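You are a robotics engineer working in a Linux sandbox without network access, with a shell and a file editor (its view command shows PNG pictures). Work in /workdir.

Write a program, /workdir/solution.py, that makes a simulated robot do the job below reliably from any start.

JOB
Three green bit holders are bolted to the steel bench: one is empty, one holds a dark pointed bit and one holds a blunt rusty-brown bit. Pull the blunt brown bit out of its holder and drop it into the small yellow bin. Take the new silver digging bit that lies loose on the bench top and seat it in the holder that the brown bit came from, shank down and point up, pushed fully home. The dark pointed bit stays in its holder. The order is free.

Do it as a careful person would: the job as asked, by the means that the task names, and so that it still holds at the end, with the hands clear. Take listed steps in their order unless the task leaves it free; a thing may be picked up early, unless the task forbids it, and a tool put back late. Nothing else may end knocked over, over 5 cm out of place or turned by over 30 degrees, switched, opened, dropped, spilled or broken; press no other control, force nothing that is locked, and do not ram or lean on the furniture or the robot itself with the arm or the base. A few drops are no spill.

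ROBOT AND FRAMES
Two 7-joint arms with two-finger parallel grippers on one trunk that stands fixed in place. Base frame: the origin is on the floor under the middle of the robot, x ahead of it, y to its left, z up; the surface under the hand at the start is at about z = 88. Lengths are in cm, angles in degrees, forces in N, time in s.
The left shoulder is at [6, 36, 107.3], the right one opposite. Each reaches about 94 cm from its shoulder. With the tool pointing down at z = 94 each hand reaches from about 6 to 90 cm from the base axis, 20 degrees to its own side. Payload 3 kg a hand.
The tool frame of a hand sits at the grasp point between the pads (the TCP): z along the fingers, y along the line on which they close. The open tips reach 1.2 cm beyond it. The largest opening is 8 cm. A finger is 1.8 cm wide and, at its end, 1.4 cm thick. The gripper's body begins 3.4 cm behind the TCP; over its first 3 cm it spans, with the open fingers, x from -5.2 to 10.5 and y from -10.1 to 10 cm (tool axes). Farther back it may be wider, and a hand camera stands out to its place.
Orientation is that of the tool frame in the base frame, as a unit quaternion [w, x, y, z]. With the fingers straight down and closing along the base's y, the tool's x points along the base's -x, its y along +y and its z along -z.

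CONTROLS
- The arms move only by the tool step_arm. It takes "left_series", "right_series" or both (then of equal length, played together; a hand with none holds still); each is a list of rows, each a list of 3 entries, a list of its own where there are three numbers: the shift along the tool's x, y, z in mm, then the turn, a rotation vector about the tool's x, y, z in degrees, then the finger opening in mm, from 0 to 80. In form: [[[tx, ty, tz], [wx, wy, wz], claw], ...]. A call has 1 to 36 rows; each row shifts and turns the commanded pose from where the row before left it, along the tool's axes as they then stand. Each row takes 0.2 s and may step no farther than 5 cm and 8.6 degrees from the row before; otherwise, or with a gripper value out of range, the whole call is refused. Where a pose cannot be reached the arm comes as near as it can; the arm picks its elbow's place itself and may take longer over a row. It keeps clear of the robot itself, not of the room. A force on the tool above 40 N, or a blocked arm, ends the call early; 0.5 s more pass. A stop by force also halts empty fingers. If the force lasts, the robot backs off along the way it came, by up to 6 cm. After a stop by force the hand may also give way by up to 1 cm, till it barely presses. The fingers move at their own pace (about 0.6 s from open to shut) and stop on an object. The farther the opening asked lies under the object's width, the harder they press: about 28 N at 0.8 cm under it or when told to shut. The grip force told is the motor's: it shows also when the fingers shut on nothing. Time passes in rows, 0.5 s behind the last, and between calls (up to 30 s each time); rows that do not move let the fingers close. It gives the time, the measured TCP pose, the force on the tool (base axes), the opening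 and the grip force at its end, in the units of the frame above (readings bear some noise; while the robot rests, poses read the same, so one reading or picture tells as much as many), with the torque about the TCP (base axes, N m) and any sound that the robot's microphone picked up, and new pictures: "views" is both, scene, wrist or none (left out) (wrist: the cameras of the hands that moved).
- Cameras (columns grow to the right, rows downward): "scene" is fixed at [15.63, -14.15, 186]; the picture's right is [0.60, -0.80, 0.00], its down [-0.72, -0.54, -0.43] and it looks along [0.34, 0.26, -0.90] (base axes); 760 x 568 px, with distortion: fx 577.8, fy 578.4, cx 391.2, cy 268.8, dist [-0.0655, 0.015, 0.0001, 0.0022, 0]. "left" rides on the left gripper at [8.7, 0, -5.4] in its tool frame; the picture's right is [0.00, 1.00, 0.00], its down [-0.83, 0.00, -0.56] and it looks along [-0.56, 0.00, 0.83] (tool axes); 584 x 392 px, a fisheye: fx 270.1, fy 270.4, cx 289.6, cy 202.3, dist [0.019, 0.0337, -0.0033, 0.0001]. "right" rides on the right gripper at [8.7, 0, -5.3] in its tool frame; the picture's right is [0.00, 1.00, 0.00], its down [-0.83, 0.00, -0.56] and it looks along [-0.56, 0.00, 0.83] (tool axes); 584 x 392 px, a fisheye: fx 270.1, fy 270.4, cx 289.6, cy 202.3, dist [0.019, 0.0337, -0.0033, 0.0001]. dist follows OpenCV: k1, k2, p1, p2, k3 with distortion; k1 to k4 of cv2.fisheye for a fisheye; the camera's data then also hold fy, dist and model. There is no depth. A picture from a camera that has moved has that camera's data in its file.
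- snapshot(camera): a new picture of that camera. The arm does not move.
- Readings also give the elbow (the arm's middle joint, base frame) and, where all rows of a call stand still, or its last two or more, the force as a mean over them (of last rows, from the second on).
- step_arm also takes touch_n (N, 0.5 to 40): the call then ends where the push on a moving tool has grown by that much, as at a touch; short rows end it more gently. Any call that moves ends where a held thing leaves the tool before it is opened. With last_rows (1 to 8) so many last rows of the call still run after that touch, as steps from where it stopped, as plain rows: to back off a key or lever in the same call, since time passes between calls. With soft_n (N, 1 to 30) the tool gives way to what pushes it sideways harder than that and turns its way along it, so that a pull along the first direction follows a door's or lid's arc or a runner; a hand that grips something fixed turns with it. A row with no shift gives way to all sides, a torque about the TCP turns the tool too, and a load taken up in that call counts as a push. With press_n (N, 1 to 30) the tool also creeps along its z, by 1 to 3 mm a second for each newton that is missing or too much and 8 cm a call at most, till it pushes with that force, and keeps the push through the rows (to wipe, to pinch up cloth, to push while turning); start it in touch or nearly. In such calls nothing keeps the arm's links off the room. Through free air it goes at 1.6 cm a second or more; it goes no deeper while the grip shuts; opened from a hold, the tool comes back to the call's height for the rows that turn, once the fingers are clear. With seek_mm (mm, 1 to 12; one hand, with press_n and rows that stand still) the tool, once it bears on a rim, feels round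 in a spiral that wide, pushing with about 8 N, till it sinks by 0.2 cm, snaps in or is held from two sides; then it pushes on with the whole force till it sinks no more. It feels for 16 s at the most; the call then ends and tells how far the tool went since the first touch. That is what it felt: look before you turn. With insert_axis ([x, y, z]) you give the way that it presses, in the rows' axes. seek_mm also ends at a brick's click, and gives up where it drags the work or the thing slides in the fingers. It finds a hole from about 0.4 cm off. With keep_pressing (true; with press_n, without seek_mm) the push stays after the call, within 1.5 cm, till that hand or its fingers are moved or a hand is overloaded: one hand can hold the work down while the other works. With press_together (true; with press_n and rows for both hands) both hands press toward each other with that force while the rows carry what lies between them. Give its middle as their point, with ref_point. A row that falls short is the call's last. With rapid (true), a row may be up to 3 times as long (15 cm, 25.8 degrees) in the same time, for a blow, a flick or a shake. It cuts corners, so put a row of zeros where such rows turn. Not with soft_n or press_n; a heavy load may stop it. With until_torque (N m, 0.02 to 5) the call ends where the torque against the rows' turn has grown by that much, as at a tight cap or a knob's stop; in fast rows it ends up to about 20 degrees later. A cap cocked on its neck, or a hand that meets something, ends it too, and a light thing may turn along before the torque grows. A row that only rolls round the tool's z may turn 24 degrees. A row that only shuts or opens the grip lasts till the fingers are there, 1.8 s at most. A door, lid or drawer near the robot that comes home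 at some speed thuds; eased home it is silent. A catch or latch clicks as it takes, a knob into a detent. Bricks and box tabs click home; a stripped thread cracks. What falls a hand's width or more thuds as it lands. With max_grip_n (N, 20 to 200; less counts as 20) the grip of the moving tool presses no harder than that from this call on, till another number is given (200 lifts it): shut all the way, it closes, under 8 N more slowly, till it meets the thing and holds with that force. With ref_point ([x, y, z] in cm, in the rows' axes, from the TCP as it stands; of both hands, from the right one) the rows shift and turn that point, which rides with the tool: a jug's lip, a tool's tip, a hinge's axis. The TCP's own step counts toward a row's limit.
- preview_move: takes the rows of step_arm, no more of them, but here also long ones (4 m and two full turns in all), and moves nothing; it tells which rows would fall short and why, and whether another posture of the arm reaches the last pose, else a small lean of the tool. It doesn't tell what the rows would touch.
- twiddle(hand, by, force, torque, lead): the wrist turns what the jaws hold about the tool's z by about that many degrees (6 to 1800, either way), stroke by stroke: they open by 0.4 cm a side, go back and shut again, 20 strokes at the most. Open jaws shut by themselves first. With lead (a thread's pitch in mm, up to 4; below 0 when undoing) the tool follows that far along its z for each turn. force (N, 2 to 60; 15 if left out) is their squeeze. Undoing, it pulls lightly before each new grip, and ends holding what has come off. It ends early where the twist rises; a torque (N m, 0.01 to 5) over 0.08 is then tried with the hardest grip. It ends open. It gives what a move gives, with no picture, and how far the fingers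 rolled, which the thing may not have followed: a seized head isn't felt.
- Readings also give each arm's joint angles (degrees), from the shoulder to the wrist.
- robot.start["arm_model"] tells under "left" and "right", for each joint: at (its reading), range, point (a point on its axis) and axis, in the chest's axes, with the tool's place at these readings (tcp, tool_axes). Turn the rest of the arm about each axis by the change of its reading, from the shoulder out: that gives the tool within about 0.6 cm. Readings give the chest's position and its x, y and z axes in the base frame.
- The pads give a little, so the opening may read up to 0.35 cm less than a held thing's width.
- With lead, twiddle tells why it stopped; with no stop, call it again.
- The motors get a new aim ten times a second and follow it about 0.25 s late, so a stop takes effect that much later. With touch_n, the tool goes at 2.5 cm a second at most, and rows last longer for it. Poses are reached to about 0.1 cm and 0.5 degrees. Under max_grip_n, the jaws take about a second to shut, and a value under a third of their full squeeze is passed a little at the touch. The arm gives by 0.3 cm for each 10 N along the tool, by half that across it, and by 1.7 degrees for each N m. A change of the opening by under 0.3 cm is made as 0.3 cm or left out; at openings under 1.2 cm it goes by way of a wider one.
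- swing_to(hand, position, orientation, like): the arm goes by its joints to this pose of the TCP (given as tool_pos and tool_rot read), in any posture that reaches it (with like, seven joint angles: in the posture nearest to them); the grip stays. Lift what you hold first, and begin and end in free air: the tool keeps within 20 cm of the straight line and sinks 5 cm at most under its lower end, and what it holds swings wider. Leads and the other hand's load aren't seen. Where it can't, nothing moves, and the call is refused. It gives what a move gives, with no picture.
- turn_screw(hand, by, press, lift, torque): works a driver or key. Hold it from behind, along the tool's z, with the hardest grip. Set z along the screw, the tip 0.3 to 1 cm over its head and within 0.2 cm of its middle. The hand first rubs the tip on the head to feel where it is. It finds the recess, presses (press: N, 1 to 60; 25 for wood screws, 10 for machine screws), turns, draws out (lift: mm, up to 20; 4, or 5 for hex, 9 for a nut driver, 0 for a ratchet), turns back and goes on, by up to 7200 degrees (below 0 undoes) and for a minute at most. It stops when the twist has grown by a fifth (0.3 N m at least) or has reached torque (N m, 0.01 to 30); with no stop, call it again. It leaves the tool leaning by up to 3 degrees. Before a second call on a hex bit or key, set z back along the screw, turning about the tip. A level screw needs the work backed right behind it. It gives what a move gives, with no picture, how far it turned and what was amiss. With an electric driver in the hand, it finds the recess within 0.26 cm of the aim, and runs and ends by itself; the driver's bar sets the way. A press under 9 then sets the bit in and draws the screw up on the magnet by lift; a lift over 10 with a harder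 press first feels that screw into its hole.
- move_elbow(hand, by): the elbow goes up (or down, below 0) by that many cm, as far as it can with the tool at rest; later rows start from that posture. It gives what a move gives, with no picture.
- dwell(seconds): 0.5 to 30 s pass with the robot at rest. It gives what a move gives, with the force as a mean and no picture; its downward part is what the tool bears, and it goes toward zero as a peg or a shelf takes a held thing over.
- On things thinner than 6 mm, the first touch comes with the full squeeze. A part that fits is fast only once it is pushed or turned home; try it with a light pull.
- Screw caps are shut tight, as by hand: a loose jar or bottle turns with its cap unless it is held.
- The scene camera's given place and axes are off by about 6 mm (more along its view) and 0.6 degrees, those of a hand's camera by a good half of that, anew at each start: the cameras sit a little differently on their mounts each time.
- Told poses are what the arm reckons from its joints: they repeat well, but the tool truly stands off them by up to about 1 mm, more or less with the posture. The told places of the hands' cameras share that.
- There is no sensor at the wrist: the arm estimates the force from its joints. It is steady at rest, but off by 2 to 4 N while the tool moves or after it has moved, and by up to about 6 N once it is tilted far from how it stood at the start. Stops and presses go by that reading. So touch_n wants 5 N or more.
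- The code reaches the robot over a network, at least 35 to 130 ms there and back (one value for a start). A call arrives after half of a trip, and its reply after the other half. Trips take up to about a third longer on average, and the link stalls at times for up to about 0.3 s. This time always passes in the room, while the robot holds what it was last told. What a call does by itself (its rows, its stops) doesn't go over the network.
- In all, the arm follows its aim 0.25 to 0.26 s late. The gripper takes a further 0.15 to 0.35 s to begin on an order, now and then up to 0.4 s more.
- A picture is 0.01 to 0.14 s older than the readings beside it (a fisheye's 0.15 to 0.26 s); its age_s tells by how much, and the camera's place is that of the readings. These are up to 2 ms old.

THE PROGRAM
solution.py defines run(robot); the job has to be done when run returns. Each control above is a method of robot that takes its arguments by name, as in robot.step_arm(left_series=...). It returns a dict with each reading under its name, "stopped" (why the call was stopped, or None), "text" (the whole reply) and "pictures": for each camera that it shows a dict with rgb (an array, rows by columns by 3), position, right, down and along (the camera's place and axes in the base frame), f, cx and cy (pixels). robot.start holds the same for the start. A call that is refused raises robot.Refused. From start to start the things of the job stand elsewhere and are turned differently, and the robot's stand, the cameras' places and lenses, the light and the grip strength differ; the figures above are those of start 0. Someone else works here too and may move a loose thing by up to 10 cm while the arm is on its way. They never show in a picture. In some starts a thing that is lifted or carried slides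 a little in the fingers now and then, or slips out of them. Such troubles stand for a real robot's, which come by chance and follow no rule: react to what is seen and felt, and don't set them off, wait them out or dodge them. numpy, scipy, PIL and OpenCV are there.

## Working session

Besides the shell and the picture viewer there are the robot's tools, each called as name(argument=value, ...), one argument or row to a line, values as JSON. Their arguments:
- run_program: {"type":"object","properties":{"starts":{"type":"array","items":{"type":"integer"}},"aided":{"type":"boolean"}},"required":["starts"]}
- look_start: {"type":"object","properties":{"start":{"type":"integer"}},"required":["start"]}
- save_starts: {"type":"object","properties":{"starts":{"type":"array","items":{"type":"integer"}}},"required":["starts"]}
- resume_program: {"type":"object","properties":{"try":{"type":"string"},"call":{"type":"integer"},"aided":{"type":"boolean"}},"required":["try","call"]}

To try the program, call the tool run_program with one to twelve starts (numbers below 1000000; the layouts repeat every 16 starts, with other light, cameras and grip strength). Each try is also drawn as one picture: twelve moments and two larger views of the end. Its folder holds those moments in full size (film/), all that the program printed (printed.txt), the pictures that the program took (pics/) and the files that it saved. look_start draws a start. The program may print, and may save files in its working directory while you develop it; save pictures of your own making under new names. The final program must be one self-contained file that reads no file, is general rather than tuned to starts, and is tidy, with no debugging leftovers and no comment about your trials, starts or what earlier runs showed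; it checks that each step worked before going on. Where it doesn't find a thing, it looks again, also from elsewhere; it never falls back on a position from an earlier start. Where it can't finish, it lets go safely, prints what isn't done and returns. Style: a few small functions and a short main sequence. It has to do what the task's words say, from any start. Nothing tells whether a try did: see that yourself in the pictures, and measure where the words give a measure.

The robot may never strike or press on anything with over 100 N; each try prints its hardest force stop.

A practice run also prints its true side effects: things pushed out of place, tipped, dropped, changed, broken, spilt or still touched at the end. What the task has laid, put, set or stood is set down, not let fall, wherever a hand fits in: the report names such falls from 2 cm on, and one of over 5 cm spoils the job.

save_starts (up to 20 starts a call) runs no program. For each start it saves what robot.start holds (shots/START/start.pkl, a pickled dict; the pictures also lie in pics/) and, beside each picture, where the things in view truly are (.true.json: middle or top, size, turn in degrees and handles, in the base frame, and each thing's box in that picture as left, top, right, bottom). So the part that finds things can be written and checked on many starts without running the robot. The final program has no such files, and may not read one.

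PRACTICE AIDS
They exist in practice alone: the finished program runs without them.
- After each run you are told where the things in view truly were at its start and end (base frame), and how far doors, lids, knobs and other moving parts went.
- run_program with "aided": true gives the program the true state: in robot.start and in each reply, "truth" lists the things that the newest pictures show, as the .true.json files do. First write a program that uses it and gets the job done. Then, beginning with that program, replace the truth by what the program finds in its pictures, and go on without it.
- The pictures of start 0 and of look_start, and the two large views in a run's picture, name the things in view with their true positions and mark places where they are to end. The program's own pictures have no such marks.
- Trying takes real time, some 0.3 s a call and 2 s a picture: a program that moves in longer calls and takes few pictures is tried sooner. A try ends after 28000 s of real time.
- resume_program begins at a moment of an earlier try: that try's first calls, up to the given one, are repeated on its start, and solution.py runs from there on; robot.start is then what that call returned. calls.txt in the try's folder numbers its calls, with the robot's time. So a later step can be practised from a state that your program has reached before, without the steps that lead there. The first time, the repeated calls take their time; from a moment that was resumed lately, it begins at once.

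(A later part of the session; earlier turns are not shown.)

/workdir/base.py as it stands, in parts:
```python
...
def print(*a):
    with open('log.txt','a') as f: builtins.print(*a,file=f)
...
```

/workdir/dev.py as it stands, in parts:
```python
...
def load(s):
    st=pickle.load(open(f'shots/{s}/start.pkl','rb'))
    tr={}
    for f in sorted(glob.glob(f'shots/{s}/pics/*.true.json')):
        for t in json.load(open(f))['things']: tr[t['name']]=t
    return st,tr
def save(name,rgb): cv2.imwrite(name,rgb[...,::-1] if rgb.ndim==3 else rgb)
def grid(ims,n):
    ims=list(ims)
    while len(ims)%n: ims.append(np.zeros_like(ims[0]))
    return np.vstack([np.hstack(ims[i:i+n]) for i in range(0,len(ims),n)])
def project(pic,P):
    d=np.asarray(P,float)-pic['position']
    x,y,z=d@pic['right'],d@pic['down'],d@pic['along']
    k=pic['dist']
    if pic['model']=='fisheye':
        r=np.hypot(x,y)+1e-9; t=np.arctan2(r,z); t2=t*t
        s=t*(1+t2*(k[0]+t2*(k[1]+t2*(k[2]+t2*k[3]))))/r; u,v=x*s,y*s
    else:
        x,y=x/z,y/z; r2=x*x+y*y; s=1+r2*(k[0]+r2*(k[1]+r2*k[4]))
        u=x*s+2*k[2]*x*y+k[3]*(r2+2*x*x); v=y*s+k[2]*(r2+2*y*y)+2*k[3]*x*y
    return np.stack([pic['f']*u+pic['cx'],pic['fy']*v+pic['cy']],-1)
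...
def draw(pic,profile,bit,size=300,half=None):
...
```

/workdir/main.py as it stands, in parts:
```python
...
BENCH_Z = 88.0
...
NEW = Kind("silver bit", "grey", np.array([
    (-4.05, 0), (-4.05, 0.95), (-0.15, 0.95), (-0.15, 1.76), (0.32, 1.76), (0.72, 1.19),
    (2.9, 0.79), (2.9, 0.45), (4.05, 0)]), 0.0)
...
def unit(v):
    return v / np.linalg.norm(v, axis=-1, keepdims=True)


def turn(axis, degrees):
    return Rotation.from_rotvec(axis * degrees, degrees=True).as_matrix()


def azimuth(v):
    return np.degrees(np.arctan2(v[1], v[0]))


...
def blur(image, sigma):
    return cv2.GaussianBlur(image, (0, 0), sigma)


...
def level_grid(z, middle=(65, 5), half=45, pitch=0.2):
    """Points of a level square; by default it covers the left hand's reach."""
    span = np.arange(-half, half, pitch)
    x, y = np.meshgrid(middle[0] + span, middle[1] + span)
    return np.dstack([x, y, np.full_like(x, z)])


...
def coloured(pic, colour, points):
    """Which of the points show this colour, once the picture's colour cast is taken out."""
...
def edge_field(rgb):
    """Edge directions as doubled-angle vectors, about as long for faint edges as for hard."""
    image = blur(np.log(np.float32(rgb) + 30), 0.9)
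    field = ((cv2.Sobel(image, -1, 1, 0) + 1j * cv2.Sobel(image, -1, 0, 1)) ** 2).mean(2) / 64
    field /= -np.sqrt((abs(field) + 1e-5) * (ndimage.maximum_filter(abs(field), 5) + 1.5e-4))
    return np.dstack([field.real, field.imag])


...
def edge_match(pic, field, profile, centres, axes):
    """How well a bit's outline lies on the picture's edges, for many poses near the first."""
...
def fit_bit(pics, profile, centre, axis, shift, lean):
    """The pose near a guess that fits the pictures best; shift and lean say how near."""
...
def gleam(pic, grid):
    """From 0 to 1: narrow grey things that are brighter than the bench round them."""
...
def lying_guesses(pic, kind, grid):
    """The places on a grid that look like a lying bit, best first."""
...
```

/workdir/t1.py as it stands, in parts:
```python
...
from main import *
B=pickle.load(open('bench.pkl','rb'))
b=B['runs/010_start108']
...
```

View /workdir/v/a.png

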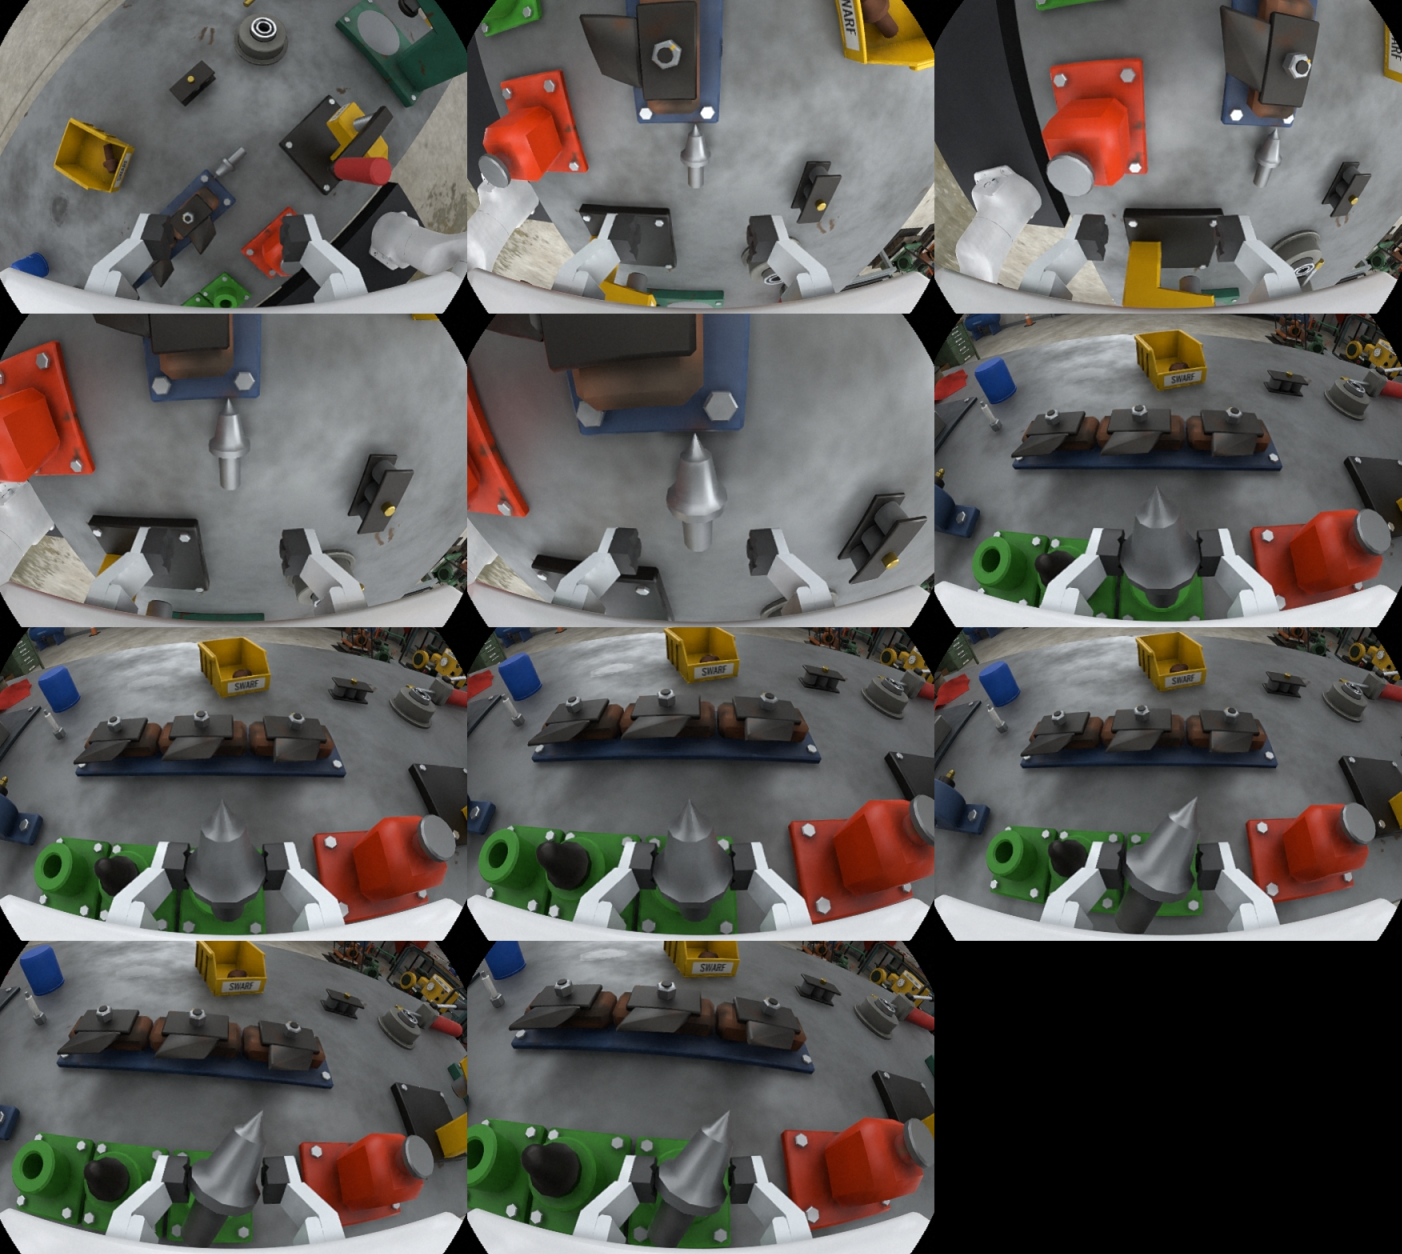

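```bash
cd /workdir && cat > t2.py <<'E'
import dev,pickle
from main import *
np.set_printoptions(precision=2,suppress=True,linewidth=200)
B=pickle.load(open('bench.pkl','rb'))
ims=[]
for D,b in B.items():
    s=D[5:]+' '
    for p in b['ly'][:5]:
        f=blur(edge_field(p['rgb']),.8)
        d=np.linalg.norm(p['position']-b['true'])/p['f']
        o=np.array([(0,0)]+[(i,j) for i in np.arange(-4,4.1,.5) for j in np.arange(-4,4.1,.5)])
        c=b['true']+d*(o[:,:1]*p['right']+o[:,1:]*p['down'])
        sc=edge_match(p,f,NEW.profile,c,np.tile(Y,(len(c),1)))
        s+=f'| {sc[0]:.2f} {sc.max():.2f} {o[sc.argmax()]} '
        if D[-3:] in('108','103','105','110'): ims.append(dev.draw(p,NEW.profile,(b['true'],Y),280))
    print(s)
dev.save('v/a.png',dev.grid(ims,5))
E
python t2.py
```

```text
009_start14 | 0.13 0.18 [-2.5 -4. ] | 0.31 0.32 [ 0.  -0.5] | 0.16 0.21 [-2.5  0. ] | 0.36 0.38 [ 0.  -0.5] | 0.35 0.42 [ 0.  -1.5] 
009_start15 | 0.13 0.16 [ 0.5 -1. ] | 0.32 0.34 [1. 0.] | 0.21 0.23 [-1. -1.] | 0.31 0.37 [ 1.  -0.5] | 0.32 0.43 [ 2.  -0.5] 
009_start17 | 0.13 0.17 [-3.  -3.5] | 0.33 0.34 [ 0.  -0.5] | 0.22 0.23 [-1.  0.] | 0.32 0.36 [ 0. -1.] | 0.33 0.39 [ 0. -2.] 
009_start19 | 0.19 0.20 [0.5 0.5] | 0.28 0.33 [ 0.5 -1. ] | 0.18 0.22 [ 1.  -1.5] | 0.26 0.38 [ 1. -2.] | 0.27 0.39 [ 2.5 -2. ] 
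010_start100 | 0.20 0.24 [1. 0.] | 0.37 0.38 [ 0.5 -0.5] | 0.20 0.21 [ 0. -1.] | 0.40 0.42 [-0.5 -0.5] | 0.36 0.48 [ 0.  -2.5] 
010_start101 | 0.19 0.20 [0.5 0. ] | 0.31 0.34 [-0.5 -0.5] | 0.16 0.22 [-2.  0.] | 0.35 0.36 [-0.5 -0.5] | 0.36 0.40 [ 0.5 -1. ] 
010_start102 | 0.13 0.22 [1.5 0.5] | 0.32 0.33 [-1.  0.] | 0.23 0.24 [-0.5 -0.5] | 0.34 0.36 [-0.5 -0.5] | 0.34 0.39 [-1.5 -0.5] 
010_start103 | 0.11 0.17 [1.5 1. ] | 0.32 0.34 [-1.  0.] | 0.18 0.23 [-2.  -0.5] | 0.36 0.39 [-1.  -0.5] | 0.32 0.48 [-1.  -2.5] 
010_start104 | 0.13 0.17 [1. 0.] | 0.27 0.31 [-1. -1.] | 0.26 0.27 [-0.5 -1. ] | 0.27 0.32 [-1.  -1.5] | 0.34 0.39 [-0.5 -2. ] 
010_start105 | 0.13 0.21 [1.5 0. ] | 0.26 0.32 [-1.   0.5] | 0.22 0.23 [-0.5  0. ] | 0.32 0.32 [-0.5  0. ] | 0.27 0.33 [-2.5  2.5] 
010_start106 | 0.16 0.18 [1. 0.] | 0.29 0.33 [-1.  -0.5] | 0.17 0.26 [-2. -1.] | 0.33 0.34 [-0.5  0. ] | 0.29 0.41 [-0.5 -2. ] 
010_start108 | 0.08 0.15 [2.  0.5] | 0.34 0.36 [-0.5  0.5] | 0.18 0.22 [-1.5  0.5] | 0.38 0.40 [-0.5  0. ] | 0.35 0.45 [-1.5 -1. ] 
010_start109 | 0.09 0.20 [2. 0.] | 0.32 0.37 [0. 1.] | 0.20 0.27 [-0.5  1.5] | 0.33 0.36 [-0.5  1. ] | 0.33 0.37 [-1.  1.] 
010_start110 | 0.15 0.16 [-2.5 -3. ] | 0.30 0.32 [-0.5 -0.5] | 0.16 0.21 [-3.  -0.5] | 0.35 0.41 [-0.5 -1.5] | 0.30 0.44 [ 0.  -2.5] 
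010_start111 | 0.15 0.18 [1. 0.] | 0.30 0.31 [ 0.  -0.5] | 0.19 0.21 [-1. -1.] | 0.31 0.37 [ 0.5 -1. ] | 0.28 0.48 [ 1.5 -2. ] 
```

View /workdir/v/a.png

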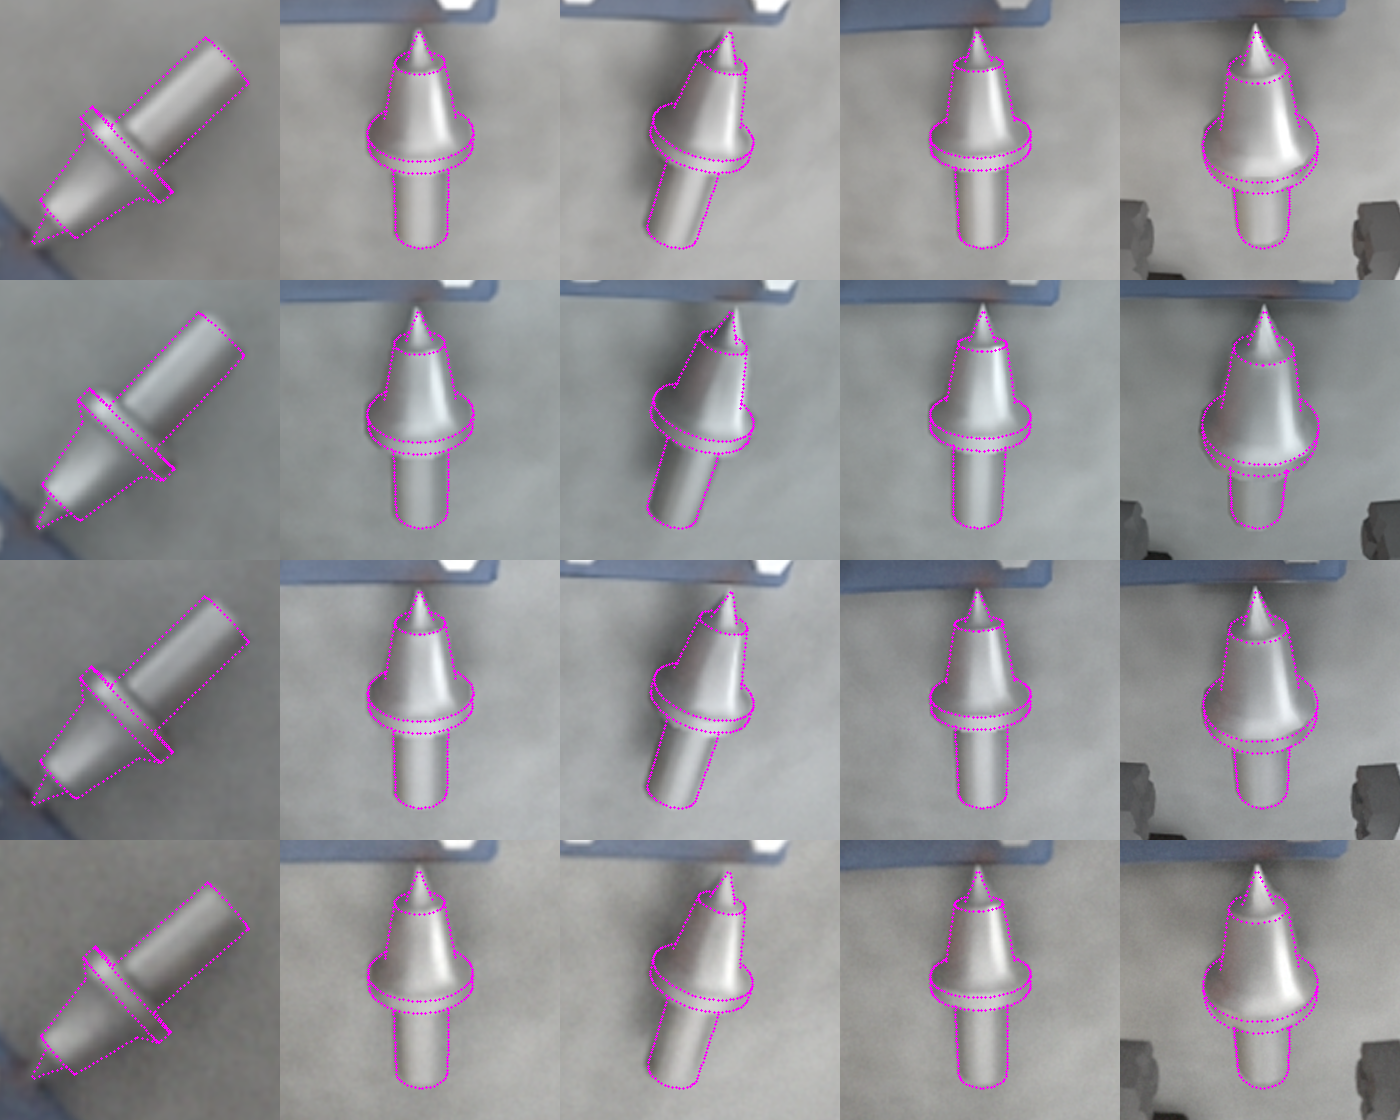

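```bash
cd /workdir && cat > t3.py <<'E'
import dev,pickle,time,sys
from main import *
np.set_printoptions(precision=2,suppress=True,linewidth=200)
B=pickle.load(open('bench.pkl','rb'))
def d(f,t): return f'{f.centre-t} az{azimuth(f.axis)-90:5.1f} tilt{np.degrees(np.arcsin(f.axis[2])):5.1f} {f.score:.3f}'
for D,b in B.items():
    ly=b['ly']; t=b['true']; t0=time.time()
    g=lying_guesses(ly[0],NEW,level_grid(89.6,t,8))[0]
    g2=[lying_guesses(p,NEW,level_grid(89.6,t,8)) for p in ly[1:5]]
    pics=ly[1:3]
    rest=[fit_bit(pics,NEW.profile,g.centre,unit(g.axis+k*Z),np.array([.5,.5,.1]),np.array([8,8,2])) for k in (-.34,0,.19)]
    free=max([fit_bit(pics,NEW.profile,g.centre,a,1.0,14) for a in [g.axis,Z,-Z]+[turn(Z,a)@X for a in range(0,360,30)]],key=lambda f:f.score)
    print(D[5:],f'g {g.score:.2f}',[round(float(x[0].score),2) if x else 0 for x in g2],np.array([f.score for f in rest]),d(rest[1],t),'| free',d(free,t),round(time.time()-t0))
E
cat > t4.py <<'E'
import dev,pickle,time,sys
from main import *
np.set_printoptions(precision=2,suppress=True,linewidth=200)
B=pickle.load(open('bench.pkl','rb'))
def d(f): return f'{f.centre} yaw{azimuth(f.axis):5.1f} tilt{np.degrees(np.arcsin(f.axis[2])):5.1f} {f.score:.3f}'
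def in_tool(p): return dict(p,position=(p['position']-p['pos'])@p['R'],**{k:p[k]@p['R'] for k in('right','down','along')})
if __name__=='__main__':
  for D,b in B.items():
    for p in b['hand'][::3]:
        q=in_tool(p); t0=time.time()
        F=sorted([fit_bit([q],NEW.profile,-s*unit(np.array([1,y,z])),unit(np.array([1,y,z])),np.array([.5,.1,.3]),8) for s in (-1,0,1,2) for y in (-.4,0,.4) for z in(-.35,0,.35)],key=lambda f:-f.score)
        far=[f for f in F if np.linalg.norm(f.centre-4*f.axis-F[0].centre+4*F[0].axis)>.4]
        print(D[5:],d(F[0]),len(F)-len(far),'| next',d(far[0]),round(time.time()-t0))
E
export OMP_NUM_THREADS=1 OPENBLAS_NUM_THREADS=1; python t3.py > o3.txt & python t4.py > o4.txt; wait; cat o3.txt o4.txt
```

```text
009_start14 g 0.90 [0.84, 0.78, 0.83, 0.77] [0.19 0.26 0.25] [-0.08 -0.02 -0.1 ] az -1.4 tilt  1.2 0.262 | free [ 0.81 -0.42 -2.25] az 25.6 tilt 66.9 0.273 6
009_start15 g 0.86 [0.82, 0.77, 0.83, 0.74] [0.21 0.28 0.26] [0.07 0.05 0.01] az -0.0 tilt -0.1 0.276 | free [ 0.83 -0.76 -3.53] az-165.7 tilt-30.0 0.285 6
009_start17 g 0.87 [0.82, 0.79, 0.85, 0.78] [0.2  0.28 0.26] [-0.02  0.   -0.05] az -0.9 tilt  0.4 0.283 | free [-0.03  0.01 -0.04] az -0.8 tilt  0.8 0.283 6
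009_start19 g 0.88 [0.82, 0.79, 0.83, 0.77] [0.21 0.28 0.25] [0.07 0.17 0.03] az  0.2 tilt  0.1 0.278 | free [0.06 0.19 0.09] az  0.4 tilt -0.0 0.279 6
010_start100 g 0.84 [0.81, 0.78, 0.84, 0.74] [0.23 0.3  0.28] [ 0.01  0.07 -0.02] az  0.1 tilt -0.2 0.297 | free [ 0.72 -0.55 -3.51] az-165.0 tilt-27.2 0.300 6
010_start101 g 0.89 [0.83, 0.77, 0.88, 0.81] [0.2  0.28 0.24] [-0.14 -0.02 -0.12] az -1.5 tilt  1.0 0.278 | free [ 0.64 -0.25 -2.16] az 20.1 tilt 68.5 0.282 6
010_start102 g 0.89 [0.84, 0.77, 0.84, 0.76] [0.21 0.29 0.25] [-0.07  0.06  0.05] az -0.9 tilt  0.2 0.293 | free [ 0.76 -0.57 -3.32] az-164.2 tilt-29.8 0.304 6
010_start103 g 0.88 [0.83, 0.78, 0.83, 0.78] [0.22 0.29 0.25] [-0.1   0.   -0.02] az -0.1 tilt -0.1 0.286 | free [ 0.65 -0.38 -2.3 ] az 21.6 tilt 67.2 0.299 6
010_start104 g 0.88 [0.83, 0.79, 0.85, 0.81] [0.21 0.3  0.26] [-0.08  0.08 -0.01] az -1.1 tilt  0.2 0.296 | free [-0.08  0.1   0.01] az -1.3 tilt  0.3 0.297 6
010_start105 g 0.86 [0.81, 0.76, 0.83, 0.76] [0.2  0.27 0.28] [-0.1   0.02  0.06] az -0.1 tilt -0.3 0.273 | free [ 0.64 -0.07 -1.69] az 20.3 tilt 67.4 0.282 6
010_start106 g 0.85 [0.86, 0.79, 0.84, 0.8] [0.2  0.3  0.25] [-0.11  0.01 -0.08] az -1.0 tilt  0.2 0.297 | free [-0.1  -0.07 -0.22] az -0.8 tilt  0.3 0.301 6
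010_start108 g 0.89 [0.83, 0.78, 0.83, 0.79] [0.2  0.29 0.27] [-0.06 -0.07 -0.03] az -0.2 tilt -0.1 0.287 | free [-0.06 -0.16 -0.14] az -0.3 tilt  0.4 0.284 6
010_start109 g 0.86 [0.8, 0.76, 0.84, 0.72] [0.22 0.32 0.27] [-0.03 -0.15  0.02] az -0.3 tilt -0.3 0.319 | free [-0.02 -0.08  0.14] az -0.4 tilt -1.2 0.318 6
010_start110 g 0.87 [0.83, 0.77, 0.82, 0.79] [0.2  0.27 0.25] [-0.14 -0.03 -0.12] az -1.6 tilt  0.8 0.265 | free [-0.11 -0.16 -0.32] az -1.4 tilt  0.5 0.274 6
010_start111 g 0.89 [0.82, 0.78, 0.83, 0.76] [0.18 0.26 0.24] [-0.02  0.01 -0.07] az -0.3 tilt  0.0 0.256 | free [ 0.74 -0.29 -2.12] az 19.9 tilt 67.0 0.283 6
009_start14 [ 0.09 -0.01  0.14] yaw -1.1 tilt -0.1 0.487 14 | next [ 0.87 -0.03  0.1 ] yaw-10.2 tilt-22.8 0.353 5
009_start15 [-0.02  0.05 -0.04] yaw -1.0 tilt -0.4 0.467 11 | next [-0.13  0.05  0.21] yaw -0.4 tilt-19.1 0.320 5
009_start17 [-0.01  0.    0.1 ] yaw -0.1 tilt -0.1 0.439 11 | next [0.84 0.   0.  ] yaw -7.5 tilt-20.9 0.356 5
009_start19 [-0.01  0.08  0.05] yaw -0.7 tilt -0.5 0.456 8 | next [0.37 0.08 0.08] yaw -0.7 tilt-10.7 0.355 5
010_start100 [ 0.08 -0.01  0.11] yaw -0.3 tilt -0.7 0.503 12 | next [ 0.45 -0.01  0.21] yaw -0.5 tilt-13.8 0.410 5
010_start101 [-0.02  0.07  0.14] yaw -0.4 tilt  0.1 0.497 13 | next [-1.13  0.07  0.43] yaw -0.4 tilt 11.3 0.355 5
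010_start102 [ 0.08  0.01 -0.02] yaw -1.9 tilt -0.2 0.451 11 | next [ 0.83  0.02 -0.07] yaw -9.2 tilt-18.3 0.359 5
010_start103 [ 0.04 -0.    0.27] yaw -0.7 tilt -0.2 0.481 10 | next [-1.42 -0.    0.63] yaw -0.7 tilt 14.6 0.367 5
010_start104 [0.01 0.01 0.06] yaw -1.4 tilt  0.2 0.421 9 | next [0.64 0.02 0.06] yaw -7.2 tilt-16.9 0.330 5
010_start105 [-0.09  0.    0.14] yaw  0.9 tilt -0.3 0.425 8 | next [-0.47 -0.02  0.49] yaw  2.8 tilt-31.4 0.325 5
010_start106 [ 0.01 -0.03  0.15] yaw -1.1 tilt -0.2 0.448 8 | next [-1.3  -0.04  0.49] yaw -2.0 tilt 12.2 0.354 5
010_start108 [ 0.21 -0.03  0.06] yaw -0.8 tilt -0.2 0.497 12 | next [-0.9  -0.03  0.32] yaw -1.4 tilt 11.6 0.369 5
010_start108 [-0.26 -0.12  0.34] yaw 24.9 tilt 18.4 0.478 7 | next [-0.61 -0.25  0.22] yaw 23.5 tilt 13.3 0.381 5
010_start109 [ 0.11 -0.05  0.02] yaw -0.7 tilt -0.2 0.442 8 | next [ 0.85 -0.05 -0.01] yaw -7.8 tilt-21.6 0.353 5
010_start110 [0.03 0.   0.37] yaw -0.6 tilt -0.1 0.495 14 | next [-1.29  0.02  0.72] yaw -1.0 tilt 13.8 0.381 5
010_start111 [0.02 0.06 0.18] yaw -1.2 tilt -0.3 0.440 10 | next [0.75 0.06 0.14] yaw -8.3 tilt-22.9 0.357 5
```

```bash
cd /workdir && cat > t5.py <<'E'
import dev,pickle,time,sys
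from main import *
np.set_printoptions(precision=2,suppress=True,linewidth=200)
def appearance(pic,kind,grid): return gleam(pic, grid) if kind is NEW else np.float32(coloured(pic, kind.colour, grid))
def likeness(pic, kind, bit):
    grid = level_grid(bit.centre[2], bit.centre, 9)
    s = np.arange(-3.6, kind.profile[-1,0]-.4, 0.3)
    rays = unit(grid - pic["position"])[..., None, :]
    off = np.linalg.norm(np.cross(rays, bit.centre + s[:, None]*bit.axis - pic["position"]), axis=-1)
    shape = (off < np.interp(s, *kind.profile.T) * (0.6 if kind is NEW else 1)).any(2)
    image = appearance(pic, kind, grid)
    return image[shape].sum() / np.sqrt(shape.sum() * ((image[ndimage.binary_dilation(shape,iterations=8)]**2).sum() + 15))
def gap(kind,c,a):
    s, r = kind.profile.T
    return c[2] + (s * a[2] - r * np.hypot(*a[:2])).min() - BENCH_Z
def d(f,t): return f'{f.centre-t} az{azimuth(f.axis):6.1f} tilt{np.degrees(np.arcsin(f.axis[2])):5.1f} {f.score:.3f}'
if __name__=='__main__':
  B=pickle.load(open('bench.pkl','rb'))
  for D,b in list(B.items())[int(sys.argv[1])::2]:
    ly=b['ly']; t=b['true']; t0=time.time()
    g=lying_guesses(ly[0],NEW,level_grid(89.6,t,8))[0]
    pics=ly[1:3]
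    F=[fit_bit(pics,NEW.profile,g.centre,a,np.array([1,1,.5]),14) for a in [g.axis,Z,-Z]+[turn(Z,a)@X for a in range(0,360,30)]]
    L=[np.array([likeness(p,NEW,f) for p in ly[:3]]) for f in F]
    o=np.argsort([-f.score*l.mean() for f,l in zip(F,L)])
    j=[i for i in o if F[i].axis@F[o[0]].axis<.98][0]
    print(D[5:],*[f'{d(F[i],t)} {L[i]} gap {gap(NEW,*F[i][:2]):.1f} |' for i in (o[0],j)],round(time.time()-t0))
E
export OMP_NUM_THREADS=1 OPENBLAS_NUM_THREADS=1; python t5.py 0 > o3.txt & python t5.py 1 > o4.txt; wait; cat o3.txt o4.txt
```

```text
009_start14 [-0.04 -0.15 -0.29] az  89.4 tilt  0.5 0.264 [0.64 0.75 0.45] gap -0.4 | [ 0.02 -0.04 -0.49] az -86.6 tilt-16.8 0.254 [0.61 0.67 0.42] gap -0.7 | 6
009_start17 [-0.03  0.01 -0.04] az  89.3 tilt  0.4 0.283 [0.67 0.74 0.46] gap -0.2 | [-0.02  0.07 -0.43] az -88.4 tilt-17.9 0.251 [0.61 0.66 0.36] gap -0.6 | 6
010_start100 [ 0.02  0.06 -0.01] az  89.9 tilt -0.7 0.299 [0.61 0.73 0.6 ] gap -0.2 | [ 0.05  0.03 -0.62] az -86.5 tilt-10.8 0.250 [0.6  0.64 0.35] gap -0.8 | 6
010_start102 [-0.07  0.1   0.11] az  89.2 tilt -0.4 0.290 [0.66 0.73 0.51] gap -0.0 | [ 0.    0.13 -0.17] az -86.6 tilt -7.0 0.243 [0.67 0.67 0.42] gap -0.4 | 6
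010_start104 [-0.05  0.07 -0.04] az  88.8 tilt  0.1 0.296 [0.65 0.73 0.46] gap -0.2 | [-0.02  0.08 -0.19] az -92.8 tilt -0.4 0.255 [0.63 0.67 0.44] gap -0.3 | 6
010_start106 [-0.1  -0.05 -0.17] az  88.9 tilt -0.3 0.301 [0.64 0.72 0.49] gap -0.3 | [-0.06 -0.02 -0.47] az -90.3 tilt -6.9 0.229 [0.61 0.67 0.41] gap -0.7 | 6
010_start109 [-0.02 -0.05  0.19] az  90.0 tilt -0.9 0.320 [0.69 0.74 0.45] gap 0.0 | [ 0.02 -0.04 -0.19] az -87.3 tilt -6.7 0.262 [0.66 0.64 0.3 ] gap -0.4 | 6
010_start111 [-0.03 -0.07 -0.21] az  88.8 tilt  0.5 0.260 [0.61 0.7  0.44] gap -0.4 | [ 0.01  0.1  -0.48] az -92.6 tilt-21.9 0.248 [0.58 0.68 0.44] gap -0.7 | 6
009_start15 [ 0.05 -0.06 -0.17] az  89.8 tilt  0.0 0.278 [0.57 0.72 0.41] gap -0.3 | [ 0.11  0.05 -0.33] az -86.2 tilt-10.4 0.241 [0.57 0.65 0.4 ] gap -0.5 | 6
009_start19 [0.06 0.23 0.15] az  90.1 tilt  0.7 0.277 [0.67 0.75 0.61] gap -0.0 | [ 0.08  0.19 -0.25] az -86.7 tilt-10.0 0.219 [0.63 0.67 0.44] gap -0.4 | 6
010_start101 [-0.12 -0.07 -0.21] az  88.5 tilt  1.3 0.281 [0.56 0.72 0.44] gap -0.4 | [-0.03  0.03 -0.48] az -87.4 tilt -9.6 0.247 [0.6  0.68 0.42] gap -0.7 | 6
010_start103 [-0.1  -0.02 -0.03] az  89.7 tilt -0.3 0.284 [0.7  0.75 0.59] gap -0.2 | [-0.08 -0.11 -0.49] az -87.0 tilt-15.7 0.248 [0.66 0.67 0.41] gap -0.7 | 6
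010_start105 [-0.12  0.23  0.38] az  89.8 tilt -0.1 0.276 [0.58 0.77 0.55] gap 0.2 | [-0.1   0.01 -0.18] az  92.2 tilt 24.1 0.272 [0.62 0.69 0.35] gap -1.1 | 6
010_start108 [-0.06 -0.12 -0.08] az  89.7 tilt  0.2 0.285 [0.72 0.77 0.54] gap -0.2 | [-0.03 -0.13 -0.44] az -89.1 tilt -5.8 0.240 [0.66 0.68 0.41] gap -0.6 | 6
010_start110 [-0.11 -0.15 -0.3 ] az  88.6 tilt  0.4 0.273 [0.57 0.7  0.42] gap -0.5 | [-0.04 -0.27 -0.73] az  84.9 tilt 24.8 0.254 [0.6  0.68 0.38] gap -1.7 | 6
```

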